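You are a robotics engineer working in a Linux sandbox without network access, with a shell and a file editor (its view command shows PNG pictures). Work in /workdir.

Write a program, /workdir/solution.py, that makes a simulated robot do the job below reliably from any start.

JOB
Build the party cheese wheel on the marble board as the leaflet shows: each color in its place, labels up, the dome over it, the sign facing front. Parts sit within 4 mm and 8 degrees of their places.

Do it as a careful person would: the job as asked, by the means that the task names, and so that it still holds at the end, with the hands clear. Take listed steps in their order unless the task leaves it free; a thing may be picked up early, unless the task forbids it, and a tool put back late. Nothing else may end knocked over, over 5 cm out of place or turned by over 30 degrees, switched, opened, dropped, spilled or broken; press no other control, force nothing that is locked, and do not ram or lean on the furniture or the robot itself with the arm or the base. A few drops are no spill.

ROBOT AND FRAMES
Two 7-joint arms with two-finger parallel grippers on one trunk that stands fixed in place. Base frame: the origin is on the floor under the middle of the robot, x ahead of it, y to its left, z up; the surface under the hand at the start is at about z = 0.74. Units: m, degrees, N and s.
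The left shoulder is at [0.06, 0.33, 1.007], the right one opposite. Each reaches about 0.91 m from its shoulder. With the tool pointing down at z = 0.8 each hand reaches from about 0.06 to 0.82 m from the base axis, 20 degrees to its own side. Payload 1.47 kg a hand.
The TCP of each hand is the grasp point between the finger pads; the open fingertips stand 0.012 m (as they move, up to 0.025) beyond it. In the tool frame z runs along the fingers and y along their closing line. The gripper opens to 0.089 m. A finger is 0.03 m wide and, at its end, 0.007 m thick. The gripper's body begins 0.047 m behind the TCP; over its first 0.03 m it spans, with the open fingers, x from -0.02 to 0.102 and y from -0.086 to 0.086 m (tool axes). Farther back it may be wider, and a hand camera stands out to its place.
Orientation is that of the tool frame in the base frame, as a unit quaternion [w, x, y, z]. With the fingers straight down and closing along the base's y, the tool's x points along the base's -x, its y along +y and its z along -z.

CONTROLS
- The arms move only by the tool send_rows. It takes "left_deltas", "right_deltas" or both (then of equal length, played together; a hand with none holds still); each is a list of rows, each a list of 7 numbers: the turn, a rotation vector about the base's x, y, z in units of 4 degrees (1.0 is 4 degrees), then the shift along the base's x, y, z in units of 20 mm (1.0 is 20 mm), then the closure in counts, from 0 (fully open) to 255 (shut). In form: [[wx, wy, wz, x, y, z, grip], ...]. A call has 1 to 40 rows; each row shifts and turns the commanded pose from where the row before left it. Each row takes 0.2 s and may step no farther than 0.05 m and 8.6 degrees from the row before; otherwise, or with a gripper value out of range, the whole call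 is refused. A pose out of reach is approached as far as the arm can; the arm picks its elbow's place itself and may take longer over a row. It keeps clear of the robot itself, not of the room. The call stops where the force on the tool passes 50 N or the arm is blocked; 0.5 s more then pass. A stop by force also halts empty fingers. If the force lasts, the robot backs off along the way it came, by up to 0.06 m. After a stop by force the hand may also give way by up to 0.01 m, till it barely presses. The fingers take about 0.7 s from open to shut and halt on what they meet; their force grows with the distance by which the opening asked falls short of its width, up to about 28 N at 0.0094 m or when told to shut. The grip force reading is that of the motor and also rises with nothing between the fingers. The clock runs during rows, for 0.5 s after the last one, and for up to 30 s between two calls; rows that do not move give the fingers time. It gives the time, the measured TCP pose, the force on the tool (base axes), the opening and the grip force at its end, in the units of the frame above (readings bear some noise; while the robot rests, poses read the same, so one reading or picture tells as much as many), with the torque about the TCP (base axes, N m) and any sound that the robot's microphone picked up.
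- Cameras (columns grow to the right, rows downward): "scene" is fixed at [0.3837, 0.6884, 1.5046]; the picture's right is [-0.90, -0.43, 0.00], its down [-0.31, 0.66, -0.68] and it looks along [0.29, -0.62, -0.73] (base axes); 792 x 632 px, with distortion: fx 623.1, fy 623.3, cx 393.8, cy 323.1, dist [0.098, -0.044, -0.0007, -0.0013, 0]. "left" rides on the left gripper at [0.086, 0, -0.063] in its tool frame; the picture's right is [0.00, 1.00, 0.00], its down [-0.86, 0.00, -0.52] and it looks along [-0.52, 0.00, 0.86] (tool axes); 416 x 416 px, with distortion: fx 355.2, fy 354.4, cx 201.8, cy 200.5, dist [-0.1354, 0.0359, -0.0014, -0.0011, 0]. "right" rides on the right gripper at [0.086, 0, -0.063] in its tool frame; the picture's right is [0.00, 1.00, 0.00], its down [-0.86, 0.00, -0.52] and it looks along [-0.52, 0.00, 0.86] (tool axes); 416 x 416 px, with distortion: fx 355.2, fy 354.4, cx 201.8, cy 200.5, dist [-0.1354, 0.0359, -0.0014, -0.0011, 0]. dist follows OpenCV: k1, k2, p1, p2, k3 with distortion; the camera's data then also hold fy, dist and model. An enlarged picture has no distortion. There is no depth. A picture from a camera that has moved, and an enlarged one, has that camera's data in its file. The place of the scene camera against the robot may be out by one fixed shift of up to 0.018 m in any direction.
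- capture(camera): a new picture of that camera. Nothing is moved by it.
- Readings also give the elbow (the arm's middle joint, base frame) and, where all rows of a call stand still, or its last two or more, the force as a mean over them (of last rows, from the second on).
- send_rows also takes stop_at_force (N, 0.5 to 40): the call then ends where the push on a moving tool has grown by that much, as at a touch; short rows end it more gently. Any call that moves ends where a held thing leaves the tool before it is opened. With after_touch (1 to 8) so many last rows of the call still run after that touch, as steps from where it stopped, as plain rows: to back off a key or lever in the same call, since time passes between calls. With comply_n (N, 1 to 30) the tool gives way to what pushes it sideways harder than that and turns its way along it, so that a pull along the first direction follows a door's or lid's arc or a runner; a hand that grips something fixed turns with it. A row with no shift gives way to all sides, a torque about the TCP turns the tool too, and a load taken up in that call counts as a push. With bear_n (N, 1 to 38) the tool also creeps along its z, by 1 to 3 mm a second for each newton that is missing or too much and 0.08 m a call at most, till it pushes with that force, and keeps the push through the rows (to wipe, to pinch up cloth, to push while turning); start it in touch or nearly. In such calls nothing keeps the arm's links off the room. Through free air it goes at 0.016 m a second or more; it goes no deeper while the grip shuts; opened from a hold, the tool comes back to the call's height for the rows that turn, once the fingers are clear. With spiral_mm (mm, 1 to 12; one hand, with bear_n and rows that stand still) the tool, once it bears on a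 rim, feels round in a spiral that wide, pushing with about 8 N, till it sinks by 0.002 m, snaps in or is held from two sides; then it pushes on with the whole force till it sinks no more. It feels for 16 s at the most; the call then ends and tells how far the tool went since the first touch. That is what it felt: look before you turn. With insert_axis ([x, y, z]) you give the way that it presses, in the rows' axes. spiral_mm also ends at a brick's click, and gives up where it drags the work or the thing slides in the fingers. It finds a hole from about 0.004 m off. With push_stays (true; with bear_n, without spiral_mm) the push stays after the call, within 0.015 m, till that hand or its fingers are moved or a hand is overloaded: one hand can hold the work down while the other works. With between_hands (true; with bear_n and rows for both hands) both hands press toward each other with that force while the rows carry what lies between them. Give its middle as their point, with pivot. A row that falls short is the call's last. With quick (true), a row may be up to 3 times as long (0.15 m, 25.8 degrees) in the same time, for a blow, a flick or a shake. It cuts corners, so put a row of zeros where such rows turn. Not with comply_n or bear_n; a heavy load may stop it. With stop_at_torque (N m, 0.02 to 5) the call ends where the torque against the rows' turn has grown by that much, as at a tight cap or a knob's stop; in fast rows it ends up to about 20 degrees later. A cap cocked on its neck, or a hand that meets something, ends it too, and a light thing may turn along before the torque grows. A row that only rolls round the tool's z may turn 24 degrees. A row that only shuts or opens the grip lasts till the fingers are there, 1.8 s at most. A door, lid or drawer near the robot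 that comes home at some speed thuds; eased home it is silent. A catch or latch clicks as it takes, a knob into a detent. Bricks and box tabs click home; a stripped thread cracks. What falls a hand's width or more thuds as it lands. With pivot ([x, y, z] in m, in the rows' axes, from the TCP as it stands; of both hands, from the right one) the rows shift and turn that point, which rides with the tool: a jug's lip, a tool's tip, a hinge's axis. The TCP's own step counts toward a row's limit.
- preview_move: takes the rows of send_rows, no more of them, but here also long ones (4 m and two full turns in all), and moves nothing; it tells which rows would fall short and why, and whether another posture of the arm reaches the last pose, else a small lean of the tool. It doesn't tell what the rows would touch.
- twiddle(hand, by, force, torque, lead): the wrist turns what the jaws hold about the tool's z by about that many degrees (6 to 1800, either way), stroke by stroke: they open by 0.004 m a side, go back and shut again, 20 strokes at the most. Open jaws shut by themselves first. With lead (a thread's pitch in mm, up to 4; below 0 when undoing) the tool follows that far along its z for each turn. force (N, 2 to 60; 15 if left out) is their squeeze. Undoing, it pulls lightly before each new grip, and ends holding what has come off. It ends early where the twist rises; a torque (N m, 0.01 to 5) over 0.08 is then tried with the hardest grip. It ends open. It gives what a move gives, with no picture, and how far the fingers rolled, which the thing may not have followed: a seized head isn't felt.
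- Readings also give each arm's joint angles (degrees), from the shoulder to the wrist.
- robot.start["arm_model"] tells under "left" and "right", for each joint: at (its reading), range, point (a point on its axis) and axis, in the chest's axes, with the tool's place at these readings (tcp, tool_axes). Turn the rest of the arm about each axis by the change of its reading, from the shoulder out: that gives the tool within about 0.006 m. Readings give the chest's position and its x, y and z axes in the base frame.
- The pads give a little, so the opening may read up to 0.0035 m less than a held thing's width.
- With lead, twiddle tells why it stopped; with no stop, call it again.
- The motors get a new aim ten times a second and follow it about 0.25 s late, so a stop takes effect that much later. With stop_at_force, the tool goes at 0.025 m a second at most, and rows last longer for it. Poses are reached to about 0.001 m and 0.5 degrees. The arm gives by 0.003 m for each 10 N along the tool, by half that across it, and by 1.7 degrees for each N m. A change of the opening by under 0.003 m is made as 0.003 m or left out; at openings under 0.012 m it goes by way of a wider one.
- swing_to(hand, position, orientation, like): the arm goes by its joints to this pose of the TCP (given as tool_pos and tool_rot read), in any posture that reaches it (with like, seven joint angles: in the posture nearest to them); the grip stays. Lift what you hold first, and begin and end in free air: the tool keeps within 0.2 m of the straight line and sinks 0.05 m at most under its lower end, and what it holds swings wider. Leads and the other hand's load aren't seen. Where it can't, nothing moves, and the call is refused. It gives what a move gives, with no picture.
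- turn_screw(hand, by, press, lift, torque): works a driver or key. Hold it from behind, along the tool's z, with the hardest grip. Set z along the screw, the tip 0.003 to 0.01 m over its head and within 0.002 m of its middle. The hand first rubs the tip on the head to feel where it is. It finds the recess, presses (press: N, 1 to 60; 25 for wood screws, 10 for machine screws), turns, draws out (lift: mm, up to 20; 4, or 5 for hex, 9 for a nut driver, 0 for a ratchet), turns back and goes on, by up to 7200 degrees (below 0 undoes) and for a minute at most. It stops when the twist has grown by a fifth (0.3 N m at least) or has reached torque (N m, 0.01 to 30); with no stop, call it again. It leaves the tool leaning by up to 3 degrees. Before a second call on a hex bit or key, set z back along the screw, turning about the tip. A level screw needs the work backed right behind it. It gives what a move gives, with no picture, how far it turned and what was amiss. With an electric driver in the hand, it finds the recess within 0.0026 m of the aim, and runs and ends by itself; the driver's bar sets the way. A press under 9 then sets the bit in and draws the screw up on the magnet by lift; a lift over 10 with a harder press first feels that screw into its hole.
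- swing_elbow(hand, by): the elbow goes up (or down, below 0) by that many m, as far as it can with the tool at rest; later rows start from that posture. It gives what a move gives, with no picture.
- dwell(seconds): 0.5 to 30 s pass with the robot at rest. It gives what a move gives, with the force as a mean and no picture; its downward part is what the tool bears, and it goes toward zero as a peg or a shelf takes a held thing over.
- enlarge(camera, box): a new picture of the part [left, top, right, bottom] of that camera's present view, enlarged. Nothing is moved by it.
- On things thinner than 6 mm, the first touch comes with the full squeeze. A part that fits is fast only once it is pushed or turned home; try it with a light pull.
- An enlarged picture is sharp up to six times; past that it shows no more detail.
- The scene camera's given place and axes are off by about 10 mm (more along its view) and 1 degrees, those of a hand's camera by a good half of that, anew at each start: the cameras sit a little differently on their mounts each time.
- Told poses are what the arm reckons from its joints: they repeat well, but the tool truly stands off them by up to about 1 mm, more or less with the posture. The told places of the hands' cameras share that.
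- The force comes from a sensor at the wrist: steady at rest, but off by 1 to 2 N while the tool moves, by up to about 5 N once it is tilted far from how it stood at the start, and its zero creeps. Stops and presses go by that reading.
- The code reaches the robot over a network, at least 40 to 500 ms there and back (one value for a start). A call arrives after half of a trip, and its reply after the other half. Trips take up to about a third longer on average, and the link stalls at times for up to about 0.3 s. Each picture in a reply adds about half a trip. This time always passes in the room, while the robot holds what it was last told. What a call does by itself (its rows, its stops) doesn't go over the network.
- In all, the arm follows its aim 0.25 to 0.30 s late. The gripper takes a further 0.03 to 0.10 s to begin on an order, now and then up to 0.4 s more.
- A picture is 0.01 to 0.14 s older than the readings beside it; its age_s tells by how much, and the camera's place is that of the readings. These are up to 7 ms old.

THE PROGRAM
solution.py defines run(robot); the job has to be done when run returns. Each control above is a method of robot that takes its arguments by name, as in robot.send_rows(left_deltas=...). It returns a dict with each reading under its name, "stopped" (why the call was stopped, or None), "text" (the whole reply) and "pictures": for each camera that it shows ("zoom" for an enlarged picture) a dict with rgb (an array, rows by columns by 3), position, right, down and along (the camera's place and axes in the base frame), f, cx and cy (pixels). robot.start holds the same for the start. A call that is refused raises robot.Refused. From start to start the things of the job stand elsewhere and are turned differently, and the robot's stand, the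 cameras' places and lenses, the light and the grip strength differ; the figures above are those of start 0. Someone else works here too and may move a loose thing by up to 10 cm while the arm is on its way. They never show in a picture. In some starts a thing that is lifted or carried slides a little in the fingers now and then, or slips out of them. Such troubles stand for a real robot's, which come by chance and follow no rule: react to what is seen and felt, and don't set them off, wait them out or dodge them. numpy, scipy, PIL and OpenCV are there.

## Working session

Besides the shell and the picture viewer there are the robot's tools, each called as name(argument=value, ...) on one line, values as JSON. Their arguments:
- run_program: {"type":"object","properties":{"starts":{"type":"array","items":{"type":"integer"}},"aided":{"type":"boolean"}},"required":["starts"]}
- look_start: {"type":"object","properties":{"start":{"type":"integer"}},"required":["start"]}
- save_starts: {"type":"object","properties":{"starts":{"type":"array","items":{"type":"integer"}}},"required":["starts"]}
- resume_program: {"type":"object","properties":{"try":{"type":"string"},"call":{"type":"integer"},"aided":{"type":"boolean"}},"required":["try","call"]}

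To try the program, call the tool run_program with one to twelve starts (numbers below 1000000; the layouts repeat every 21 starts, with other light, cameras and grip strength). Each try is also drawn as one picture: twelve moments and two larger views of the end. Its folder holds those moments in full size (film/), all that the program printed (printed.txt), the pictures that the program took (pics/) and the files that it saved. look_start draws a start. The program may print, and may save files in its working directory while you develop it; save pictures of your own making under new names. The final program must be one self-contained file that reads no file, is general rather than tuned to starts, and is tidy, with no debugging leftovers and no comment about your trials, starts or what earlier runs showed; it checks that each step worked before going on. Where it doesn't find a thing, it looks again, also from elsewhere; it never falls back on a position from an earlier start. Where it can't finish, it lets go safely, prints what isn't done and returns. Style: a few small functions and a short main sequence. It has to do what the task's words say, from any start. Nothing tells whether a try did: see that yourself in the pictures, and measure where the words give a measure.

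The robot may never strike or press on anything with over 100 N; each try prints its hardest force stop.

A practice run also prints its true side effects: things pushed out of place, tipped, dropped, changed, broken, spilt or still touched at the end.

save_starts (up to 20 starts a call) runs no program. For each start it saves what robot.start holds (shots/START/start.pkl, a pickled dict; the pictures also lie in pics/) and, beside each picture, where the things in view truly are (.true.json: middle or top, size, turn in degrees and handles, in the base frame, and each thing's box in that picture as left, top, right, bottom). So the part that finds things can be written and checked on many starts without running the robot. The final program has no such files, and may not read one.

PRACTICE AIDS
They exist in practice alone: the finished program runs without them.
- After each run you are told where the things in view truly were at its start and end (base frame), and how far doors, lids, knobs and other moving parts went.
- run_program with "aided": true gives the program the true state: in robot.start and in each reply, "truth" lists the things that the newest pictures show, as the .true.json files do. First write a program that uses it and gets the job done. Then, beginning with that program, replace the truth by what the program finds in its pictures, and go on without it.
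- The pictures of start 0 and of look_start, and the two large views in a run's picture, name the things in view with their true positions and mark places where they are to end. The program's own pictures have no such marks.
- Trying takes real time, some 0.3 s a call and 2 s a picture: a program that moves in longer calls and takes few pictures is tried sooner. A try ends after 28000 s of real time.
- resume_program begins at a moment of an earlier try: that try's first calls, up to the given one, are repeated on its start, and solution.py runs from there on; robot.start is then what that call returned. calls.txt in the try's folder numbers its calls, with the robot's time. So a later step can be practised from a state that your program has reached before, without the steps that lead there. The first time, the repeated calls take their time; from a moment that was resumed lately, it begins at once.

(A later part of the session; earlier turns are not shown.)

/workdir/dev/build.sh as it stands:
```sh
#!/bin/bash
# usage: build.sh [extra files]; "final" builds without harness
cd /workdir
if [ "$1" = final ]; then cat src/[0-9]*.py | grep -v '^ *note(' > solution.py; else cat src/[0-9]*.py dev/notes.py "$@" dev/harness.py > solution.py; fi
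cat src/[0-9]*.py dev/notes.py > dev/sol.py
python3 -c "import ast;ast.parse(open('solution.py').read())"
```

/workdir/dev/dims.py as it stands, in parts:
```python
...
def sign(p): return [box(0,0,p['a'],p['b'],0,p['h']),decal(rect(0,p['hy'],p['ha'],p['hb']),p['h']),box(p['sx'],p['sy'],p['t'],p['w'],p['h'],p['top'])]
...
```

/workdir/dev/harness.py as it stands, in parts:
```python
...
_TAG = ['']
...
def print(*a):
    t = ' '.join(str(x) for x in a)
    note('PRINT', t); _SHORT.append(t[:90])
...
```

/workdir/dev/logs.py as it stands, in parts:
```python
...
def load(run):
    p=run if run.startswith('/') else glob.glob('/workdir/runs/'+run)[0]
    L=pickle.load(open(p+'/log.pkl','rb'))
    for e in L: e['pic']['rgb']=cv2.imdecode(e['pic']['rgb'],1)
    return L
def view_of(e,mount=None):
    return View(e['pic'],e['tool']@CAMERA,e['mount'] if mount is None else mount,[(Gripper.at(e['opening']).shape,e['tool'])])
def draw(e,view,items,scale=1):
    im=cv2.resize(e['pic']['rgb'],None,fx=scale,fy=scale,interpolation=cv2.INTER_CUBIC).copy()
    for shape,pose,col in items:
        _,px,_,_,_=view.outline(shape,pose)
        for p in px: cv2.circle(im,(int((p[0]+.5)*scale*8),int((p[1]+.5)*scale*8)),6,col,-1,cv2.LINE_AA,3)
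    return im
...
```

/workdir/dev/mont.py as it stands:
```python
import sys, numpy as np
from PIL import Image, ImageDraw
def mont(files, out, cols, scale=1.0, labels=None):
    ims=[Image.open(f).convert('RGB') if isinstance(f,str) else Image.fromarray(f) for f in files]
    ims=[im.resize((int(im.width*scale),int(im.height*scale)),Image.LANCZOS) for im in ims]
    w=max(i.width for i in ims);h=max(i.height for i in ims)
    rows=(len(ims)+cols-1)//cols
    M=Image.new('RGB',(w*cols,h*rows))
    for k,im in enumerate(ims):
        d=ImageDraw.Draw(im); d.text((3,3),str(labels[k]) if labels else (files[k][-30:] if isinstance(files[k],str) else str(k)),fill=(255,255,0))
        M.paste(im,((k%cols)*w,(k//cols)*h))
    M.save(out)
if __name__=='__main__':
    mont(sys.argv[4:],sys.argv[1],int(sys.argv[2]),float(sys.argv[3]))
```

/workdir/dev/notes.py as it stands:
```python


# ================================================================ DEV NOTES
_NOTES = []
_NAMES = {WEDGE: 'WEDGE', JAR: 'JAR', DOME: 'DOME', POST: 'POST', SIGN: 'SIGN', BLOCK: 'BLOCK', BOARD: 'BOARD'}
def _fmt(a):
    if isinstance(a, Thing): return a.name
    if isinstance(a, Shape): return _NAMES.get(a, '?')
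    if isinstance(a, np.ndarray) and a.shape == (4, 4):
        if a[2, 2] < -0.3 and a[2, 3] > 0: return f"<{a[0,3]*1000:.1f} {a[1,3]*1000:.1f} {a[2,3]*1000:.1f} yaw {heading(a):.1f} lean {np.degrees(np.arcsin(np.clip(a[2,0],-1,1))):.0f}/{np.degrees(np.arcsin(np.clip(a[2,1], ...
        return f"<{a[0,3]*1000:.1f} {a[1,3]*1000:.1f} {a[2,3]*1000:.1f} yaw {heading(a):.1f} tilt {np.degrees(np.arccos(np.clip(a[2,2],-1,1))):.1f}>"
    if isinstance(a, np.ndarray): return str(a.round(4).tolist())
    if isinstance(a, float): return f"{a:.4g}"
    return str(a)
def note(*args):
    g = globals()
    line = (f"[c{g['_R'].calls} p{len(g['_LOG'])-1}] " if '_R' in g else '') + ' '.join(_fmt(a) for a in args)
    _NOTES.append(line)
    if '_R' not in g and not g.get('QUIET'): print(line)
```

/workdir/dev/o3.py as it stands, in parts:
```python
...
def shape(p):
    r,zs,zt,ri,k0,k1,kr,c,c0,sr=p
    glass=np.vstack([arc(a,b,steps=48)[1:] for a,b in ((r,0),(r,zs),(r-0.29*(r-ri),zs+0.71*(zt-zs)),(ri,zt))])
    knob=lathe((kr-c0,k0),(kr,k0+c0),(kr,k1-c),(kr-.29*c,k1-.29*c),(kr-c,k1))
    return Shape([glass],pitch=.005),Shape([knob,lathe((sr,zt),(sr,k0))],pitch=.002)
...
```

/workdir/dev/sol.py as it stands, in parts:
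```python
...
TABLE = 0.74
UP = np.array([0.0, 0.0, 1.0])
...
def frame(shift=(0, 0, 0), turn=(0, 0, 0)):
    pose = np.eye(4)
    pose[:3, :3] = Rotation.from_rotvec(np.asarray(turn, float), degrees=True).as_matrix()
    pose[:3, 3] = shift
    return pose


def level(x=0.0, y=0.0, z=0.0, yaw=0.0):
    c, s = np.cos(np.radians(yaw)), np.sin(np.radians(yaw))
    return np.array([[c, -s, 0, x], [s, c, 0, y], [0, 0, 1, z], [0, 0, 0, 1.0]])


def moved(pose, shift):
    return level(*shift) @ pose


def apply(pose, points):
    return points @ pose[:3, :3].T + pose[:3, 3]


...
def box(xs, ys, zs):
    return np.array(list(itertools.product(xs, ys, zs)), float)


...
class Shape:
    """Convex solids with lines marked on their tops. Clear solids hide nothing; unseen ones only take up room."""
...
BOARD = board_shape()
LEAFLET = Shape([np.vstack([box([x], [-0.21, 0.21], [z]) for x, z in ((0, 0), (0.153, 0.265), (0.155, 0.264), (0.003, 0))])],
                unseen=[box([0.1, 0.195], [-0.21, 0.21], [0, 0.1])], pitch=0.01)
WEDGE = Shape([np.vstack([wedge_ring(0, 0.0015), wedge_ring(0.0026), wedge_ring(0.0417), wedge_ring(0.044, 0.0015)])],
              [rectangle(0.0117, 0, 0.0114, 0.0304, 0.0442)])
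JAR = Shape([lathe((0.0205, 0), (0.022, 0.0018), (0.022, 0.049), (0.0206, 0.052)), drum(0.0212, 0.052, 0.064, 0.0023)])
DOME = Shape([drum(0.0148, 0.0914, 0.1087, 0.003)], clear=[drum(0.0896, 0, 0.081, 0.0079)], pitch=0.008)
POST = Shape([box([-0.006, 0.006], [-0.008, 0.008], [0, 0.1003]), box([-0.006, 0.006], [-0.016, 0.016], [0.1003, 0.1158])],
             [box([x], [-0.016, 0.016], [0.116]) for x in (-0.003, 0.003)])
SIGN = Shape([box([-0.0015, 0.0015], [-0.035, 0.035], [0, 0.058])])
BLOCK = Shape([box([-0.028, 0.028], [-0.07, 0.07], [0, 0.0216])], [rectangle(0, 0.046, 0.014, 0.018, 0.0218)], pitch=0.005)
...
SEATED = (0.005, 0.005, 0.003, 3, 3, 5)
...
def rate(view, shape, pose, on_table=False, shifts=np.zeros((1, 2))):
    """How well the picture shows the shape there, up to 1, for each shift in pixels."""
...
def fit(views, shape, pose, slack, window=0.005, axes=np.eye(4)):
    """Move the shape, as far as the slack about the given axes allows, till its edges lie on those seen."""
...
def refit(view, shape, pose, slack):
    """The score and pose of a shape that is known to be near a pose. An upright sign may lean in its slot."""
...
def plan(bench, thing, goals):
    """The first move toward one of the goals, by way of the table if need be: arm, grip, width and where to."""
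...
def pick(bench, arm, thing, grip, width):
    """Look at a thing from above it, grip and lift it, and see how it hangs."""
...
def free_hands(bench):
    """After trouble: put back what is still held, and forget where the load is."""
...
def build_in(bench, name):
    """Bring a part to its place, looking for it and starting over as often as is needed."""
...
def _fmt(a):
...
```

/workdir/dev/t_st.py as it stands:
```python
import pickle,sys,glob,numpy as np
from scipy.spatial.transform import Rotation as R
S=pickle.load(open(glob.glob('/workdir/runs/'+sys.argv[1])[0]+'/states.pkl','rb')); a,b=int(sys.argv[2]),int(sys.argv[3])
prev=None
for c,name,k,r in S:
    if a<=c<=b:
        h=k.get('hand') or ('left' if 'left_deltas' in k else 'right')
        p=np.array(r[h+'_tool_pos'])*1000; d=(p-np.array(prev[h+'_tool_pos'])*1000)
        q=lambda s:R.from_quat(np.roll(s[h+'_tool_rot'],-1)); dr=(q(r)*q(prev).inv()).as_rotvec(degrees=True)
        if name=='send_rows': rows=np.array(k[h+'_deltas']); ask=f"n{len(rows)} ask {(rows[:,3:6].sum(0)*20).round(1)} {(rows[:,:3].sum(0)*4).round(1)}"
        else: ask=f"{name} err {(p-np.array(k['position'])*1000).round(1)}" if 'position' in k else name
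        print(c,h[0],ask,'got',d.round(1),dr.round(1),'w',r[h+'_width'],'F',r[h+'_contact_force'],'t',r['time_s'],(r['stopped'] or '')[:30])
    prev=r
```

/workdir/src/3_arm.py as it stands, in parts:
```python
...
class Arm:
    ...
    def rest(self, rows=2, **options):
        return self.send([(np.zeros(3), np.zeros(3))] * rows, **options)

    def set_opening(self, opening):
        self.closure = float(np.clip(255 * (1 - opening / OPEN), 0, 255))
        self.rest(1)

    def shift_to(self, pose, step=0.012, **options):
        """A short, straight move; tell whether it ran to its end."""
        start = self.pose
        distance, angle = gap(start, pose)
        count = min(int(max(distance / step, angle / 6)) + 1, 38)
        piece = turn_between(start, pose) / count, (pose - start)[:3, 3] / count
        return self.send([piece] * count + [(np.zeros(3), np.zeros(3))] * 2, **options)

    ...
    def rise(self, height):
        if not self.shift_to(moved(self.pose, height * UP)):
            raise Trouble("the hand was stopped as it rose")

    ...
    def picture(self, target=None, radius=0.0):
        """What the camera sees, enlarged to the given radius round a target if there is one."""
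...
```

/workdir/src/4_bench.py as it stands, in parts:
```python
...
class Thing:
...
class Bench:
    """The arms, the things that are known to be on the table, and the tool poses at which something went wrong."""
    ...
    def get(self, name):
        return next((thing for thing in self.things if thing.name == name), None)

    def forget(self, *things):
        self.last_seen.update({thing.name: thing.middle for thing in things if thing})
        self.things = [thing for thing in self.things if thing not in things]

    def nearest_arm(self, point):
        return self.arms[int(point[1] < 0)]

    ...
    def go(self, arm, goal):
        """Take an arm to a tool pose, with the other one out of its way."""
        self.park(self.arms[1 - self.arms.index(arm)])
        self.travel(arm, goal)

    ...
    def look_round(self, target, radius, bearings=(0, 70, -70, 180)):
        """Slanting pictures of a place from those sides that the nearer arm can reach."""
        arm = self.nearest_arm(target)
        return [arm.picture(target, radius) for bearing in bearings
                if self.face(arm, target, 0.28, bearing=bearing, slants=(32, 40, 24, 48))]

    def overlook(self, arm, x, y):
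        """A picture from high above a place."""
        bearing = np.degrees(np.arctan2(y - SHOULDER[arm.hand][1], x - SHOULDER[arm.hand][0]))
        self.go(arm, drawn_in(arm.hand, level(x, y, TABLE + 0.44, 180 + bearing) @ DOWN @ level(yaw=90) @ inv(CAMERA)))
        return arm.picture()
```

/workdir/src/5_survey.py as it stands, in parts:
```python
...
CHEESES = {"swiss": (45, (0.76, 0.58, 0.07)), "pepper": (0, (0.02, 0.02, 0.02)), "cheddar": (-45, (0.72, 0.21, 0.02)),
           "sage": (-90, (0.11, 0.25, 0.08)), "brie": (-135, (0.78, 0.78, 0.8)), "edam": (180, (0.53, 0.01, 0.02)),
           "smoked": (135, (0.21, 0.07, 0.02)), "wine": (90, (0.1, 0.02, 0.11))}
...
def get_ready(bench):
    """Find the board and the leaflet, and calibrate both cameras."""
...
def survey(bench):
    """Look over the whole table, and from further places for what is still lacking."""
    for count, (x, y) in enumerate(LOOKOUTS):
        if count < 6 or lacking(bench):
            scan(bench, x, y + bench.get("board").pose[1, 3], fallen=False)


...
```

```bash
cd /workdir/dev && cat > collect.py <<'E'


# ================================================================ DEV DATA COLLECTION
def _drop(bench, name, where, rng):
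    thing = bench.get(name)
    if not thing: return
    arm, grip, width, goal = plan(bench, thing, [level(*where[:2], TABLE + 0.05, yaw) for yaw in range(0, 360, 30)] if name != 'sign' else [moved(thing.pose, 0.035 * UP)])
    pick(bench, arm, thing, grip, width)
    tool = goal @ arm.grip
    if name == 'post': tool = moved(tool, -0.012 * UP)
    bench.go(arm, tool)
    turn = rng.uniform(5, 25) if name in ('sign', 'post') else rng.uniform(0, 35)
    p = arm.pose; s = -np.sign(p[2, 0] + 1e-6) * turn
    arm.shift_to(p @ frame(turn=(0, s, 0)))
    seen = apply(arm.pose @ inv(arm.grip), thing.shape.middle)
    arm.load = arm.grip = None
    arm.set_opening(arm.width + 0.014); arm.rest(3); arm.rise(0.08)
    bench.forget(thing)
    point = np.r_[seen[:2] + rng.normal(0, 0.015, 2), TABLE + 0.035]
    _TAG[0] = name
    arm = bench.nearest_arm(point)
    bench.overlook(arm, *point[:2]); arm.picture(point, 0.12)
    bench.look_round(point, 0.12)
    _TAG[0] = ''
    bench.things.append(Thing('keepout', Shape([box([-1e-3, 1e-3], [-1e-3, 1e-3], [0, 1e-3])], unseen=[box([-.03, .03], [-.03, .03], [0, 0.085])]), level(*seen[:2], TABLE)))
def run(robot):
    rng = np.random.default_rng(int(abs(robot.start['left_tool_pos'][0]) * 1e4))
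    bench = Bench(robot)
    get_ready(bench); survey(bench)
    names = list(CHEESES); rng.shuffle(names)
    for name in names[:2]: build_in(bench, name)
    b = bench.get('board').pose
    sites = [(-0.085, 0.085), (-0.085, -0.085), (0.03, 0.09), (0.03, -0.09), (-0.02, 0.0)]
    order = rng.permutation(5)
    for name, k in zip([*names[2:5], 'jar', 'post'], order):
        try: _drop(bench, name, apply(b, np.r_[sites[k] + rng.normal(0, 0.008, 2), 0]), rng)
        except Trouble as t: print(name, t); free_hands(bench)
    try: _drop(bench, 'sign', (0, 0), rng)
    except Trouble as t: print('sign', t)
E
./build.sh dev/collect.py
```

```text
(no output)
```

run_program(starts=[1,3,7,10,14,17], aided=true)

```text
start 1: the program ran to its end; ended at 661 s after 401 calls; force stops 0; side effects: none; picture: runs/020_start1/film.png
truly, at the start (base frame, m): edam cheese piece middle [0.38, -0.15, 0.762], turned -114.0 degrees; brie cheese piece middle [0.75, 0.17, 0.762], turned -76.0 degrees; sage cheese piece middle [0.579, -0.21, 0.762], turned 9.0 degrees; cheddar cheese piece middle [0.395, 0.142, 0.762], turned -127.0 degrees; pepper cheese piece middle [0.551, 0.217, 0.762], turned 63.0 degrees; swiss cheese piece middle [0.577, -0.309, 0.762], turned 48.0 degrees; wine cheese piece middle [0.483, -0.017, 0.762], turned 146.0 degrees; smoked cheese piece middle [0.64, 0.281, 0.762], turned 124.0 degrees; fig jam jar middle [0.744, -0.4, 0.772], turned -19.0 degrees; cheese dome middle [0.819, 0.358, 0.794], turned 13.0 degrees; sign post middle [0.747, -0.309, 0.798], turned -71.0 degrees; wheel price sign middle [0.837, -0.332, 0.779], turned -114.0 degrees; marble board middle [0.668, 0.005, 0.763], turned -90.0 degrees
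truly, at the end (base frame, m): edam cheese piece middle [0.38, -0.15, 0.762], turned -114.0 degrees; brie cheese piece middle [0.661, 0.179, 0.759], turned 40.0 degrees; sage cheese piece middle [0.65, -0.048, 0.782], turned 0.0 degrees; cheddar cheese piece middle [0.689, -0.033, 0.782], turned 45.0 degrees; pepper cheese piece middle [0.618, 0.037, 0.791], turned -121.0 degrees; swiss cheese piece middle [0.577, -0.309, 0.762], turned 48.0 degrees; wine cheese piece middle [0.552, 0.158, 0.762], turned -26.0 degrees; smoked cheese piece middle [0.64, 0.281, 0.762], turned 124.0 degrees; fig jam jar middle [0.478, -0.091, 0.762], turned -81.0 degrees; cheese dome middle [0.819, 0.358, 0.794], turned 13.0 degrees; sign post middle [0.732, -0.125, 0.753], turned 3.0 degrees; wheel price sign middle [0.866, -0.329, 0.763], turned -125.0 degrees; sign block middle [0.846, -0.31, 0.751], turned -114.0 degrees; marble board middle [0.668, 0.005, 0.763], turned -90.0 degrees; party wheel leaflet middle [0.961, 0.022, 0.873], turned -92.0 degrees
cheddar: the arm was stopped on its way

start 3: the program ran to its end; ended at 682 s after 398 calls; force stops 0; side effects: party sign is still touched; picture: runs/020_start3/film.png
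truly, at the start (base frame, m): edam cheese piece middle [0.539, -0.366, 0.762], turned -154.0 degrees; brie cheese piece middle [0.418, 0.195, 0.762], turned -113.0 degrees; sage cheese piece middle [0.747, -0.166, 0.762], turned -56.0 degrees; cheddar cheese piece middle [0.529, 0.411, 0.762], turned -50.0 degrees; pepper cheese piece middle [0.423, -0.11, 0.762], turned 61.0 degrees; swiss cheese piece middle [0.548, -0.159, 0.762], turned -166.0 degrees; wine cheese piece middle [0.647, -0.304, 0.762], turned -52.0 degrees; smoked cheese piece middle [0.525, 0.304, 0.762], turned 160.0 degrees; fig jam jar middle [0.801, -0.427, 0.772], turned -147.0 degrees; cheese dome middle [0.7, 0.337, 0.794], turned -91.0 degrees; sign post middle [0.646, -0.467, 0.798], turned 35.0 degrees; wheel price sign middle [0.731, -0.334, 0.779], turned -90.0 degrees; marble board middle [0.618, 0.005, 0.763], turned -90.0 degrees; sign block middle [0.73, -0.31, 0.751], turned -90.0 degrees
truly, at the end (base frame, m): edam cheese piece middle [0.651, 0.164, 0.759], turned 5.0 degrees; brie cheese piece middle [0.418, 0.195, 0.762], turned -113.0 degrees; sage cheese piece middle [0.747, -0.166, 0.762], turned -56.0 degrees; cheddar cheese piece middle [0.639, -0.033, 0.782], turned 44.0 degrees; pepper cheese piece middle [0.51, -0.073, 0.782], turned 100.0 degrees; swiss cheese piece middle [0.494, 0.096, 0.782], turned 107.0 degrees; wine cheese piece middle [0.6, 0.06, 0.782], turned -179.0 degrees; smoked cheese piece middle [0.525, 0.304, 0.762], turned 160.0 degrees; fig jam jar middle [0.634, -0.161, 0.762], turned -179.0 degrees; cheese dome middle [0.7, 0.337, 0.794], turned -91.0 degrees; sign post middle [0.586, 0.011, 0.78], turned 58.0 degrees; wheel price sign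 middle [0.735, -0.363, 0.779], turned -88.0 degrees; sign block middle [0.733, -0.338, 0.751], turned -88.0 degrees; party wheel leaflet middle [0.91, -0.017, 0.873], turned -91.0 degrees; marble board middle [0.618, 0.005, 0.763], turned -90.0 degrees
sign the hand was stopped as it rose

start 7: the program ran to its end; ended at 561 s after 364 calls; force stops 0; side effects: none; picture: runs/020_start7/film.png
truly, at the start (base frame, m): edam cheese piece middle [0.355, -0.058, 0.762], turned -19.0 degrees; brie cheese piece middle [0.591, 0.188, 0.762], turned -15.0 degrees; sage cheese piece middle [0.548, -0.172, 0.762], turned 167.0 degrees; cheddar cheese piece middle [0.422, 0.275, 0.762], turned -175.0 degrees; pepper cheese piece middle [0.427, 0.143, 0.762], turned -142.0 degrees; swiss cheese piece middle [0.379, -0.222, 0.762], turned -157.0 degrees; wine cheese piece middle [0.742, -0.144, 0.762], turned 175.0 degrees; smoked cheese piece middle [0.435, 0.372, 0.762], turned -66.0 degrees; fig jam jar middle [0.68, 0.173, 0.772], turned -127.0 degrees; cheese dome middle [0.753, 0.411, 0.794], turned 123.0 degrees; sign post middle [0.592, -0.236, 0.798], turned -71.0 degrees; wheel price sign middle [0.764, -0.359, 0.779], turned -78.0 degrees; marble board middle [0.618, 0.005, 0.763], turned -90.0 degrees
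truly, at the end (base frame, m): edam cheese piece middle [0.547, 0.005, 0.782], turned -90.0 degrees; brie cheese piece middle [0.591, 0.188, 0.762], turned -15.0 degrees; sage cheese piece middle [0.648, 0.131, 0.767], turned 57.0 degrees; cheddar cheese piece middle [0.647, -0.142, 0.759], turned -178.0 degrees; pepper cheese piece middle [0.427, 0.143, 0.762], turned -142.0 degrees; swiss cheese piece middle [0.379, -0.222, 0.762], turned -157.0 degrees; wine cheese piece middle [0.599, 0.06, 0.782], turned 180.0 degrees; smoked cheese piece middle [0.435, 0.372, 0.762], turned -66.0 degrees; fig jam jar middle [0.68, 0.177, 0.772], turned -131.0 degrees; cheese dome middle [0.753, 0.411, 0.794], turned 123.0 degrees; sign post middle [0.501, 0.098, 0.766], turned -72.0 degrees; wheel price sign middle [0.819, -0.342, 0.741], turned -78.0 degrees; sign block middle [0.758, -0.335, 0.751], turned -78.0 degrees; party wheel leaflet middle [0.924, -0.025, 0.873], turned -90.0 degrees; marble board middle [0.618, 0.005, 0.763], turned -90.0 degrees
edam: it is no longer where it was | smoked it looks different from near by | jar the arm fell short

start 10: the program ran to its end; ended at 558 s after 388 calls; force stops 0; side effects: none; picture: runs/020_start10/film.png
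truly, at the start (base frame, m): edam cheese piece middle [0.698, -0.202, 0.762], turned -86.0 degrees; brie cheese piece middle [0.737, 0.114, 0.762], turned 96.0 degrees; sage cheese piece middle [0.438, -0.358, 0.762], turned 61.0 degrees; cheddar cheese piece middle [0.536, 0.37, 0.762], turned 6.0 degrees; pepper cheese piece middle [0.421, 0.129, 0.762], turned -101.0 degrees; swiss cheese piece middle [0.546, -0.327, 0.762], turned -158.0 degrees; wine cheese piece middle [0.591, -0.207, 0.762], turned 83.0 degrees; smoked cheese piece middle [0.56, 0.285, 0.762], turned -44.0 degrees; fig jam jar middle [0.431, -0.212, 0.772], turned -18.0 degrees; cheese dome middle [0.802, 0.322, 0.794], turned 43.0 degrees; sign post middle [0.786, -0.398, 0.798], turned 127.0 degrees; wheel price sign middle [0.71, -0.425, 0.779], turned -87.0 degrees; marble board middle [0.618, -0.045, 0.763], turned -90.0 degrees; sign block middle [0.708, -0.401, 0.751], turned -87.0 degrees
truly, at the end (base frame, m): edam cheese piece middle [0.698, -0.202, 0.762], turned -86.0 degrees; brie cheese piece middle [0.562, -0.083, 0.782], turned -45.0 degrees; sage cheese piece middle [0.508, -0.13, 0.782], turned 42.0 degrees; cheddar cheese piece middle [0.538, 0.37, 0.762], turned 5.0 degrees; pepper cheese piece middle [0.444, 0.108, 0.762], turned -111.0 degrees; swiss cheese piece middle [0.546, -0.327, 0.762], turned -158.0 degrees; wine cheese piece middle [0.599, 0.009, 0.782], turned -180.0 degrees; smoked cheese piece middle [0.56, 0.285, 0.762], turned -44.0 degrees; fig jam jar middle [0.416, -0.204, 0.772], turned -25.0 degrees; cheese dome middle [0.802, 0.322, 0.794], turned 43.0 degrees; sign post middle [0.526, 0.088, 0.746], turned 119.0 degrees; wheel price sign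 middle [0.779, -0.435, 0.741], turned -99.0 degrees; sign block middle [0.708, -0.401, 0.751], turned -87.0 degrees; party wheel leaflet middle [0.931, -0.031, 0.873], turned -90.0 degrees; marble board middle [0.618, -0.045, 0.763], turned -90.0 degrees
brie: it is no longer where it was | wine: it is no longer where it was | pepper the arm was stopped on its way | cheddar the arm fell short | jar the arm fell short

start 14: the program ran to its end; ended at 655 s after 412 calls; force stops 0; side effects: none; picture: runs/020_start14/film.png
truly, at the start (base frame, m): edam cheese piece middle [0.614, -0.356, 0.762], turned 29.0 degrees; brie cheese piece middle [0.535, 0.172, 0.762], turned 69.0 degrees; sage cheese piece middle [0.865, -0.405, 0.762], turned -60.0 degrees; cheddar cheese piece middle [0.683, 0.243, 0.762], turned -86.0 degrees; pepper cheese piece middle [0.442, 0.301, 0.762], turned 13.0 degrees; swiss cheese piece middle [0.695, -0.224, 0.762], turned -32.0 degrees; wine cheese piece middle [0.485, -0.003, 0.762], turned 166.0 degrees; smoked cheese piece middle [0.651, 0.127, 0.762], turned 56.0 degrees; fig jam jar middle [0.572, -0.259, 0.772], turned 51.0 degrees; cheese dome middle [0.831, 0.271, 0.794], turned -94.0 degrees; sign post middle [0.682, -0.312, 0.798], turned -83.0 degrees; wheel price sign middle [0.779, -0.391, 0.779], turned -86.0 degrees
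truly, at the end (base frame, m): edam cheese piece middle [0.597, -0.045, 0.782], turned -90.0 degrees; brie cheese piece middle [0.604, 0.1, 0.766], turned 153.0 degrees; sage cheese piece middle [0.866, -0.405, 0.762], turned -61.0 degrees; cheddar cheese piece middle [0.683, 0.243, 0.762], turned -86.0 degrees; pepper cheese piece middle [0.558, -0.116, 0.782], turned -80.0 degrees; swiss cheese piece middle [0.695, -0.224, 0.762], turned -32.0 degrees; wine cheese piece middle [0.651, 0.009, 0.782], turned -180.0 degrees; smoked cheese piece middle [0.635, -0.19, 0.759], turned 145.0 degrees; fig jam jar middle [0.572, -0.258, 0.772], turned 48.0 degrees; cheese dome middle [0.831, 0.271, 0.794], turned -94.0 degrees; sign post middle [0.715, 0.057, 0.766], turned -89.0 degrees; wheel price sign middle [0.813, -0.412, 0.759], turned -86.0 degrees; sign block middle [0.776, -0.367, 0.751], turned -86.0 degrees; party wheel leaflet middle [0.937, -0.125, 0.873], turned -94.0 degrees; marble board middle [0.668, -0.045, 0.763], turned -90.0 degrees
wine: it slipped from the fingers | jar the arm fell short

start 17: the program ran to its end; ended at 590 s after 376 calls; force stops 0; side effects: none; picture: runs/020_start17/film.png
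truly, at the start (base frame, m): edam cheese piece middle [0.7, -0.173, 0.762], turned 34.0 degrees; brie cheese piece middle [0.688, 0.262, 0.762], turned -81.0 degrees; sage cheese piece middle [0.457, -0.187, 0.762], turned 77.0 degrees; cheddar cheese piece middle [0.587, 0.351, 0.762], turned -6.0 degrees; pepper cheese piece middle [0.632, 0.162, 0.762], turned 172.0 degrees; swiss cheese piece middle [0.554, -0.171, 0.762], turned 100.0 degrees; wine cheese piece middle [0.531, -0.291, 0.762], turned -120.0 degrees; smoked cheese piece middle [0.367, 0.138, 0.762], turned -29.0 degrees; fig jam jar middle [0.791, -0.357, 0.772], turned -82.0 degrees; cheese dome middle [0.833, 0.319, 0.794], turned -90.0 degrees; sign post middle [0.632, -0.303, 0.798], turned -172.0 degrees; wheel price sign middle [0.697, -0.334, 0.779], turned -91.0 degrees; marble board middle [0.618, 0.005, 0.763], turned -90.0 degrees; sign block middle [0.696, -0.31, 0.751], turned -91.0 degrees
truly, at the end (base frame, m): edam cheese piece middle [0.631, 0.154, 0.759], turned -5.0 degrees; brie cheese piece middle [0.688, 0.262, 0.762], turned -81.0 degrees; sage cheese piece middle [0.564, 0.004, 0.792], turned 31.0 degrees; cheddar cheese piece middle [0.639, -0.033, 0.782], turned 45.0 degrees; pepper cheese piece middle [0.638, 0.202, 0.762], turned 177.0 degrees; swiss cheese piece middle [0.554, -0.171, 0.762], turned 100.0 degrees; wine cheese piece middle [0.6, 0.058, 0.782], turned -180.0 degrees; smoked cheese piece middle [0.367, 0.138, 0.762], turned -29.0 degrees; fig jam jar middle [0.509, 0.101, 0.792], turned -44.0 degrees; cheese dome middle [0.833, 0.319, 0.794], turned -90.0 degrees; sign post middle [0.65, -0.116, 0.763], turned -151.0 degrees; wheel price sign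 middle [0.776, -0.334, 0.741], turned -116.0 degrees; sign block middle [0.696, -0.31, 0.751], turned -91.0 degrees; party wheel leaflet middle [0.89, -0.029, 0.873], turned -89.0 degrees; marble board middle [0.618, 0.005, 0.763], turned -90.0 degrees
pepper it is no longer where it was
```

```bash
cd /workdir/runs && for s in 1 3 7 10 14 17; do echo == $s; grep -B3 -E "PRINT" 020_start$s/notes.txt | cut -c1-210 ; done
```

```text
== 1
[c106 p35] gripped cheddar 0.0527 0.053
[c108 p36] in hand cheddar 0.9139 0.9139 0.9139 [-0.0, -0.0, -0.0] [0.0, 0.0, -0.0]
[c109 p36] STOPPED swing_to stopped (right hand): the held thing left the tool; the commanded pose is now the measured one
[c109 p36] PRINT cheddar: the arm was stopped on its way
== 3
[c393 p91] locate sign 0.8769 <729.6 -334.2 749.9 yaw 0.0 tilt 0.9>
[c397 p91] gripped sign 0.0699 0.07
[c398 p91] STOPPED send_rows stopped in row 5 (right hand): the held thing left the tool; the commanded pose is now the measured one
[c398 p91] PRINT sign the hand was stopped as it rose
== 7
[c93 p32] plan edam left 1 4.15 38 0.052 <349.1 -55.7 787.7 yaw 160.6 lean 15/0> <545.1 5.4 760.0 yaw 179.9 tilt 0.0>
[c99 p32]    truth edam che [0.355, -0.058, 0.762] -19 -> [0.352, 0.006, 0.762] -19 tilt 0
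[c101 p33] locate edam 0.07799 <354.7 -44.5 740.0 yaw -106.7 tilt 0.0>
[c101 p33] PRINT edam: it is no longer where it was
--
[c165 p45] plan smoked right 1 4.206 4 0.052 <416.3 273.7 774.9 yaw -174.7 lean 15/0> <515.3 -80.9 790.0 yaw 30.0 tilt 0.0>
[c171 p46] locate smoked 0.9609 <421.5 274.8 740.2 yaw 95.1 tilt 0.0>
[c171 p46] label 0.9287 105 [154.6218, 477.6269]
[c171 p46] PRINT smoked it looks different from near by
--
[c263 p66]    truth sage che [0.651, 0.132, 0.767] 60 -> [0.648, 0.131, 0.767] 57 tilt 129
[c266 p66] gripped jar 0.0444 0.044
[c268 p67] in hand jar 0.6769 0.8192 0.8192 [-0.8359, 0.8998, 0.0054] [-0.7546, -0.0985, -1.162]
[c273 p67] PRINT jar the arm fell short
== 10
[c135 p39] locate brie 0.5629 <560.4 -78.5 765.7 yaw -133.2 tilt 4.1>
[c135 p39] label 0.9251 105 [145.1701, 514.3736]
[c138 p40] locate brie 0.4438 <560.2 -77.2 765.7 yaw -133.5 tilt 4.2>
[c140 p40] PRINT brie: it is no longer where it was
--
[c149 p41]    truth wine che [0.591, -0.207, 0.762] 83 -> [0.556, -0.2, 0.762] 83 tilt 0
[c150 p41]    truth wine che [0.556, -0.2, 0.762] 83 -> [0.514, -0.192, 0.762] 83 tilt 0
[c151 p42] locate wine 0.08729 <592.4 -194.9 739.9 yaw -22.3 tilt 0.0>
[c151 p42] PRINT wine: it is no longer where it was
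--
[c195 p51] gripped pepper 0.0517 0.052
[c197 p52] in hand pepper 0.8297 0.8609 0.8609 [0.0625, -0.2265, -0.1687] [0.5031, 0.1246, 0.5191]
[c198 p52] STOPPED swing_to stopped (right hand): the held thing left the tool; the commanded pose is now the measured one
[c198 p52] PRINT pepper the arm was stopped on its way
--
[c251 p63] locate cheddar 0.946 <535.3 369.4 740.0 yaw -84.0 tilt 0.0>
[c253 p63] gripped cheddar 0.0517 0.052
[c255 p64] in hand cheddar 0.9243 0.9452 0.9452 [-0.1447, 0.3603, -0.2486] [-0.2469, 0.0265, -0.2254]
[c261 p64] PRINT cheddar the arm fell short
--
[c284 p66] gripped jar 0.044 0.044
[c286 p67] in hand jar 0.6508 0.742 0.742 [0.2141, 0.0338, -1.4196] [-0.0084, -0.5565, 0.3685]
[c290 p67]    truth wine che [0.6, 0.011, 0.782] 180 -> [0.6, 0.009, 0.783] 180 tilt 3
[c291 p67] PRINT jar the arm fell short
== 14
[c108 p36] in hand wine 0.9385 0.9388 0.9385 [-0.0, 0.0, -0.0] [-0.0, -0.0, 0.0]
[c112 p37] in hand wine 0.8841 0.8974 0.8841 [-0.0, 0.0, -0.0] [0.0, 0.0, -0.0]
[c112 p37] base board 0.9505 <649.5 -45.5 740.0 yaw -0.3 tilt 0.0>
[c114 p37] PRINT wine: it slipped from the fingers
--
[c315 p77] locate jar 0.9053 <572.8 -258.3 740.6 yaw 6.8 tilt 0.2>
[c317 p77] gripped jar 0.0435 0.044
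[c319 p78] in hand jar 0.8012 0.811 0.8012 [0.0, 0.0, -0.0] [0.0, 0.0, 0.0]
[c324 p78] PRINT jar the arm fell short
== 17
[c220 p52]    truth sage che [0.572, 0.005, 0.812] 30 -> [0.564, 0.004, 0.792] 31 tilt 11
[c245 p58] plan pepper left 1 5.835 270 0.053 <635.9 176.3 787.4 yaw 104.2 lean 15/0> <506.7 -78.9 790.0 yaw 30.0 tilt 0.0>
[c250 p59] locate pepper 0.1665 <627.0 154.5 740.0 yaw 70.0 tilt 0.1>
[c250 p59] PRINT pepper it is no longer where it was
```

```bash
cd /workdir/dev && python3 t_st.py 020_start3 388 400 | cut -c1-200; echo; python3 t_st.py 020_start7 268 274 | cut -c1-200; echo; python3 t_st.py 020_start10 255 262| cut -c1-200; echo; python3 t_st.py 020_start10 286 292| cut -c1-200; echo;  python3 t_st.py 020_start14 108 122| cut -c1-200; awk '/c114 /{f=1} f' ../runs/020_start14/notes.txt | head -12 | cut -c1-200; echo; awk '/c9[0-9] /{f=1} f' ../runs/020_start10/notes.txt | head -32 | cut -c1-200; tail -8 ../runs/020_start3/notes.txt | cut -c1-200
```

```text
388 r swing_to err [0.2 0.1 0.6] got [ 24.9  10.5 -62.8] [ 0.1 -1.2 -0.1] w 0.0824 F [-0.4, -0.7, -0.7] t 663.7 
389 r n2 ask [0. 0. 0.] [0. 0. 0.] got [-0.4  0.  -0.4] [ 0.1 -0.1  0. ] w 0.0824 F [-0.4, -0.7, -0.5] t 665.0 
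391 r n3 ask [ 0.3 -0.6 -0.4] [ 0.   0.9 -0.1] got [ 1.1 -0.6 -1.1] [-0.2  1.  -0. ] w 0.0824 F [-0.1, -0.8, -0.8] t 667.0 
392 r n13 ask [ -0.8  -0.  -54.3] [ 0.2 -0.1 -0.1] got [ -1.8   0.1 -53.7] [ 0.5 -0.2 -0.1] w 0.0824 F [-0.3, -0.7, -0.9] t 670.5 
394 r n3 ask [0.6 0.1 0. ] [-0.3 -0.7  0.1] got [ 0.9 -0.6  0. ] [-0.4 -0.5  0.1] w 0.0824 F [-0.5, -0.6, -0.8] t 672.6 
395 r n3 ask [-0.2  0.4  0. ] [0. 0. 0.] got [-1.   0.7  0. ] [0. 0. 0.] w 0.0824 F [-0.4, -0.6, -0.7] t 674.0 
396 r n3 ask [0.4 0.  0. ] [0. 0. 0.] got [ 1.5  0.6 -0.1] [0. 0. 0.] w 0.0824 F [-0.7, -0.7, -1.0] t 675.6 
397 r n1 ask [0. 0. 0.] [0. 0. 0.] got [0.  0.1 0.2] [0. 0. 0.] w 0.0699 F [-0.4, -0.6, -0.9] t 677.6 
398 r n5 ask [ 0.  0. 30.] [0. 0. 0.] got [ 0.9  0.8 36.4] [-0.1 -0.4 -0. ] w 0.0 F [-0.4, -0.8, 0.3] t 681.4 stopped in row 5 (right hand):

269 l swing_to err [ 0.2  0.1 -0.2] got [ -7.1 -11.9  74.8] [ 0.1  0.2 -0.5] w 0.0444 F [-0.5, 0.3, -1.4] t 415.5 
270 l swing_to err [ 0.2 -0.  -0.1] got [-7.290e+01 -1.202e+02  1.000e-01] [ 0.6 -0.9 -5.1] w 0.0444 F [-0.3, -0.2, -1.7] t 416.8 
271 l swing_to err [-0.1 -0.7  0.6] got [-22.2 -36.7 -26.6] [ 0.  -0.1 -1.5] w 0.0444 F [-0.4, -0.1, -1.6] t 418.0 
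272 l swing_to err [ 3.8 -3.2 13.5] got [  3.9  -2.5 -14.4] [-1.  -0.6  0. ] w 0.0444 F [-1.0, 0.5, 14.6] t 419.1 
273 l n2 ask [0. 0. 0.] [0. 0. 0.] got [-0.1  0.2  0. ] [ 0.1 -0.1  0. ] w 0.0444 F [-0.5, -0.3, 14.1] t 420.3 
274 l n3 ask [0. 0. 0.] [0. 0. 0.] got [0. 0. 0.] [0. 0. 0.] w 0.0444 F [-0.3, -0.1, 14.2] t 421.7 

256 l swing_to err [-0.1  0.1  0.3] got [  3.7 -29.2  60.3] [-0.1 -0.1 -6.7] w 0.0517 F [0.3, 0.1, -0.9] t 365.2 
257 l swing_to err [-0.2  1.3  0. ] got [  18.7 -145.    -0.3] [  0.5   0.2 -34.3] w 0.0517 F [0.7, 0.1, -1.7] t 367.3 
258 l swing_to err [0.8 1.3 0.4] got [  19.8 -146.3    0.4] [ -0.3   0.2 -34.4] w 0.0517 F [0.3, 0.7, -1.4] t 368.7 
259 l swing_to err [ 0.4  0.6 -0.5] got [ 10.9 -88.5 -14.1] [  0.   -0.1 -20.9] w 0.0517 F [-0.2, 0.4, -1.8] t 369.9 
260 l swing_to err [ 2.4 -0.1 12.6] got [  2.   -0.7 -13.3] [-0.7 -0.2 -0.1] w 0.0517 F [-2.2, 3.7, 14.2] t 370.9 
261 l n2 ask [0. 0. 0.] [0. 0. 0.] got [ 0.1 -0.2 -0.1] [-0.   0.   0.2] w 0.0517 F [-1.6, 3.2, 13.2] t 371.9 
262 l n3 ask [0. 0. 0.] [0. 0. 0.] got [ 0.5  0.7 -0.7] [-0.1 -0.1  0. ] w 0.0517 F [-0.9, 3.1, 12.4] t 373.2 

287 l swing_to err [ 0.5 -0.  -0.4] got [19.4 22.5 74.6] [-0.  -0.2  5.2] w 0.044 F [0.9, 0.0, -1.5] t 408.7 
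288 l swing_to err [-1.7 -1.7  0.1] got [ 92.6 111.    0.5] [-0.1  0.2 25.2] w 0.044 F [0.8, -0.1, -1.7] t 410.6 
289 l swing_to err [-1.6 -2.9  0.4] got [ 94.8 111.4   0.3] [-0.1 -0.2 25. ] w 0.044 F [0.4, -0.6, -1.4] t 411.8 
290 l swing_to err [ 2.4 -1.8  9.9] got [  4.    1.1 -47.6] [-0.4 -0.3 -0.1] w 0.0436 F [1.9, 2.6, 10.4] t 412.8 
291 l n2 ask [0. 0. 0.] [0. 0. 0.] got [-0.3  0.   0. ] [0. 0. 0.] w 0.0436 F [2.0, 2.4, 10.7] t 413.9 
292 l n3 ask [0. 0. 0.] [0. 0. 0.] got [0.1 0.  0. ] [0. 0. 0.] w 0.0436 F [2.2, 2.5, 10.2] t 415.1 

109 l swing_to err [-0.5  0.2 -0.2] got [68.7  4.8 14.8] [ 0.2 -0.2  5.5] w 0.0516 F [0.4, -0.2, -0.7] t 169.2 
110 l swing_to err [-0.2 -0.2 -0.6] got [97.3  6.1 -1.1] [-0.  -0.4  8. ] w 0.0516 F [-0.5, -0.1, -1.2] t 170.6 
111 l n2 ask [0. 0. 0.] [0. 0. 0.] got [-0.1  0.   0.3] [-0.1  0.  -0.1] w 0.0516 F [-0.1, -0.2, -1.0] t 171.9 
113 l n3 ask [-0.1 -0.1  0. ] [-0.1  0.1  0.2] got [ 0.1  0.  -0.4] [ 0.  -0.   0.6] w 0.0516 F [0.1, -0.2, -1.0] t 174.2 
114 l n4 ask [ 0.   0.  -8.3] [0. 0. 0.] got [ 1.5  2.5 -0.4] [ 0.2 -0.   0.4] w 0.0249 F [0.3, 1.6, 6.1] t 176.1 stopped in row 4 (left hand): 
115 l n3 ask [0. 0. 0.] [0. 0. 0.] got [-1.1 -4.4 -0.8] [-0.2 -0.3 -0.5] w 0.0 F [0.0, -1.1, 4.9] t 177.6 
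116 l n1 ask [0. 0. 0.] [0. 0. 0.] got [ 0.4 -0.2  0.1] [-0.   0.1  0. ] w 0.0636 F [-0.3, -0.3, -0.4] t 179.6 
117 l n7 ask [ 0.  -0.1 55. ] [0. 0. 0.] got [-0.8  2.5 50.9] [0. 0. 0.] w 0.0636 F [0.2, 0.0, -0.3] t 181.8 
118 l swing_to err [-0.7  0.3  0.4] got [-78.1  -1.1  34.2] [-21.2 -26.8  78.7] w 0.0636 F [0.3, -0.1, 0.2] t 185.4 
119 l n2 ask [0. 0. 0.] [0. 0. 0.] got [ 0.2 -0.1 -0.4] [0.1 0.1 0. ] w 0.0636 F [0.3, -0.3, 0.1] t 186.6 
121 l n1 ask [0. 0. 0.] [0. 0. 0.] got [0. 0. 0.] [0. 0. 0.] w 0.0636 F [0.3, -0.4, 0.1] t 188.3 
122 l swing_to err [-0.5 -0.1 -0. ] got [ 78.7  -1.6 -42.3] [ 21.8  26.3 -78.6] w 0.0636 F [0.1, -0.6, -0.2] t 191.8 
[c114 p37] PRINT wine: it slipped from the fingers
[c116 p37]    truth wine che [0.65, 0.011, 0.782] -180 -> [0.65, 0.008, 0.782] 180 tilt 0
[c120 p38] in holder wine 0.8922 <652.0 6.5 758.0 yaw 89.9 tilt 1.0>
[c120 p38] label 0.8552 105 [169.2613, 654.0375]
[c120 p38] plan wine left 1 4.151 26 0.052 <646.9 6.4 805.6 yaw 179.9 lean 16/-0> <649.7 8.5 760.0 yaw 89.7 tilt 0.0>
[c125 p39] locate wine 0.8566 <649.6 7.4 758.4 yaw 89.7 tilt 0.9>
[c125 p39] label 0.9354 105 [116.7165, 545.4785]
[c128 p40] locate wine 0.8038 <649.5 7.7 758.8 yaw 89.6 tilt 0.8>
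[c132 p40] gripped wine 0.0516 0.052
[c134 p41] in hand wine 0.872 0.8776 0.872 [0.0, 0.0, 0.0] [-0.0, -0.0, 0.0]
[c137 p42] in hand wine 0.8685 0.8756 0.8685 [-0.0, -0.0, -0.0] [-0.0, -0.0, 0.0]
[c137 p42] base board 0.9591 <649.7 -45.4 740.1 yaw -0.2 tilt 0.0>

[c92 p31] identified [0.4426, -0.3598, 0.77] 0.04721 0.9348 WEDGE <437.3 -357.7 740.0 yaw -29.3 tilt 0.0>
[c92 p31] label 0.9994 105 [267.8273, 569.4302]
[c96 p33] identified [0.826, -0.3719, 0.77] 0.0315 0.9485 POST <786.4 -397.6 739.9 yaw -143.8 tilt 0.1>
[c96 p33] plan brie left 1 6.053 18 0.053 <738.2 106.5 785.8 yaw -152.0 lean 30/-0> <561.2 -82.7 760.0 yaw -135.1 tilt 0.0>
[c104 p34] locate brie 0.871 <735.9 113.7 740.1 yaw 5.5 tilt 0.0>
[c104 p34] label 0.9732 105 [119.2351, 510.8162]
[c107 p35] locate brie 0.8889 <735.9 113.7 740.2 yaw 5.7 tilt 0.1>
[c111 p35] gripped brie 0.0528 0.053
[c113 p36] in hand brie 0.7705 0.8526 0.8526 [-0.5396, 0.1625, 0.2541] [-0.0967, -0.1104, 0.7768]
[c119 p37] in hand brie 0.8237 0.8368 0.8237 [-0.0, 0.0, -0.0] [-0.0, 0.0, 0.0]
[c119 p37] base board 0.9122 <599.6 -44.4 740.0 yaw -0.1 tilt 0.0>
[c123 p37] lowered brie 0.597 0 [0.5, -0.2, -0.4]
[c126 p38] locate brie 0.7524 <560.3 -82.1 765.9 yaw -135.8 tilt 4.1>
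[c126 p38] plan brie right 1 4.152 50 0.052 <562.2 -88.5 813.2 yaw -45.9 lean 17/4> <561.3 -82.5 760.0 yaw -135.1 tilt 0.0>
[c135 p39] locate brie 0.5629 <560.4 -78.5 765.7 yaw -133.2 tilt 4.1>
[c135 p39] label 0.9251 105 [145.1701, 514.3736]
[c138 p40] locate brie 0.4438 <560.2 -77.2 765.7 yaw -133.5 tilt 4.2>
[c140 p40] PRINT brie: it is no longer where it was
[c144 p41] in holder brie 0.7347 <561.6 -82.2 760.2 yaw -134.9 tilt 0.2>
[c144 p41] label 0.8455 105 [134.2194, 535.1132]
[c144 p41] plan wine right 1 4.15 20 0.052 <591.5 -202.4 787.5 yaw 82.7 lean 15/0> <599.7 9.6 760.0 yaw 89.9 tilt 0.0>
[c149 p41]    truth wine che [0.591, -0.207, 0.762] 83 -> [0.556, -0.2, 0.762] 83 tilt 0
[c150 p41]    truth wine che [0.556, -0.2, 0.762] 83 -> [0.514, -0.192, 0.762] 83 tilt 0
[c151 p42] locate wine 0.08729 <592.4 -194.9 739.9 yaw -22.3 tilt 0.0>
[c151 p42] PRINT wine: it is no longer where it was
[c155 p44] identified [0.5178, -0.1914, 0.77] 0.04932 0.712 WEDGE <513.9 -191.9 740.0 yaw -6.9 tilt 0.0>
[c155 p44] label 0.9811 105 [226.4121, 586.8064]
[c155 p44] plan wine right 1 4.15 20 0.052 <514.4 -187.7 787.6 yaw 83.1 lean 15/0> <599.7 9.6 760.0 yaw 89.9 tilt 0.0>
[c160 p45] locate wine 0.9551 <514.2 -191.1 740.1 yaw -7.0 tilt 0.0>
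[c160 p45] label 0.9223 105 [115.1622, 503.2468]
[c163 p46] locate wine 0.9463 <514.3 -191.2 740.0 yaw -7.0 tilt 0.1>
[c165 p46] gripped wine 0.0517 0.052
[c382 p89] plan sign right 1 4.001 6 0.07 <727.5 -333.9 794.2 yaw -180.0 lean 14/0> <729.9 -334.0 785.1 yaw 0.0 tilt 0.9>
[c390 p90] locate sign 0.9217 <729.3 -334.4 749.9 yaw -0.1 tilt 1.7>
[c390 p90] ink 0.3216 [0.0, 0.0, 0.0, 0.0, 0.0, 0.0, 0.0, 0.0, 0.0, 0.0, 0.0, 0.0, 0.0]
[c393 p91] locate sign 0.8769 <729.6 -334.2 749.9 yaw 0.0 tilt 0.9>
[c397 p91] gripped sign 0.0699 0.07
[c398 p91] STOPPED send_rows stopped in row 5 (right hand): the held thing left the tool; the commanded pose is now the measured one
[c398 p91] PRINT sign the hand was stopped as it rose
[c398 p91] calls 398 pictures 92 cpu 40
```

```bash
cd /workdir/dev && cat > t_tmp.py <<'E'
from logs import *
import sol; sol.QUIET=True
SH=dict(WEDGE=WEDGE,JAR=JAR,DOME=DOME,POST=POST,SIGN=SIGN,BLOCK=BLOCK,BOARD=BOARD,LEAFLET=LEAFLET)
L=load('020_start10'); ims=[]
for i in (38,39,41):
    e=L[i]; v=view_of(e); v.screens[1:]=[(SH[s],q) for n,s,q in e['things'] if n!='brie']
    ex=[q for n,s,q in L[38]['things'] if n=='brie'][0]
    sc,p=refit(v,WEDGE,ex,SEATED); f=fit([v],WEDGE,ex,SEATED,0.003)
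    print(i,rate(v,WEDGE,ex),sc,sol._fmt(p),rate(v,WEDGE,f),sol._fmt(f))
    ims.append(draw(e,v,[(WEDGE,ex,(0,255,0)),(WEDGE,p,(255,0,0))],1.5))
cv2.imwrite('m1.png',np.hstack(ims)[...,::-1]); print(ims[0].shape)
E
python3 t_tmp.py
```

```text
38 [0.68746971] 0.7524003365050368 <560.3 -82.1 765.9 yaw -135.8 tilt 4.1> [0.75924615] <560.5 -82.3 760.3 yaw -134.9 tilt 0.7>
39 [0.75188145] 0.8096571649164724 <561.0 -83.0 760.4 yaw -135.1 tilt 1.2> [0.81904814] <561.1 -83.0 760.3 yaw -135.1 tilt 1.2>
41 [0.57943752] 0.7347125776774012 <561.6 -82.2 760.2 yaw -134.9 tilt 0.2> [0.73174363] <561.7 -82.3 760.2 yaw -135.0 tilt 0.2>
(624, 624, 3)
```

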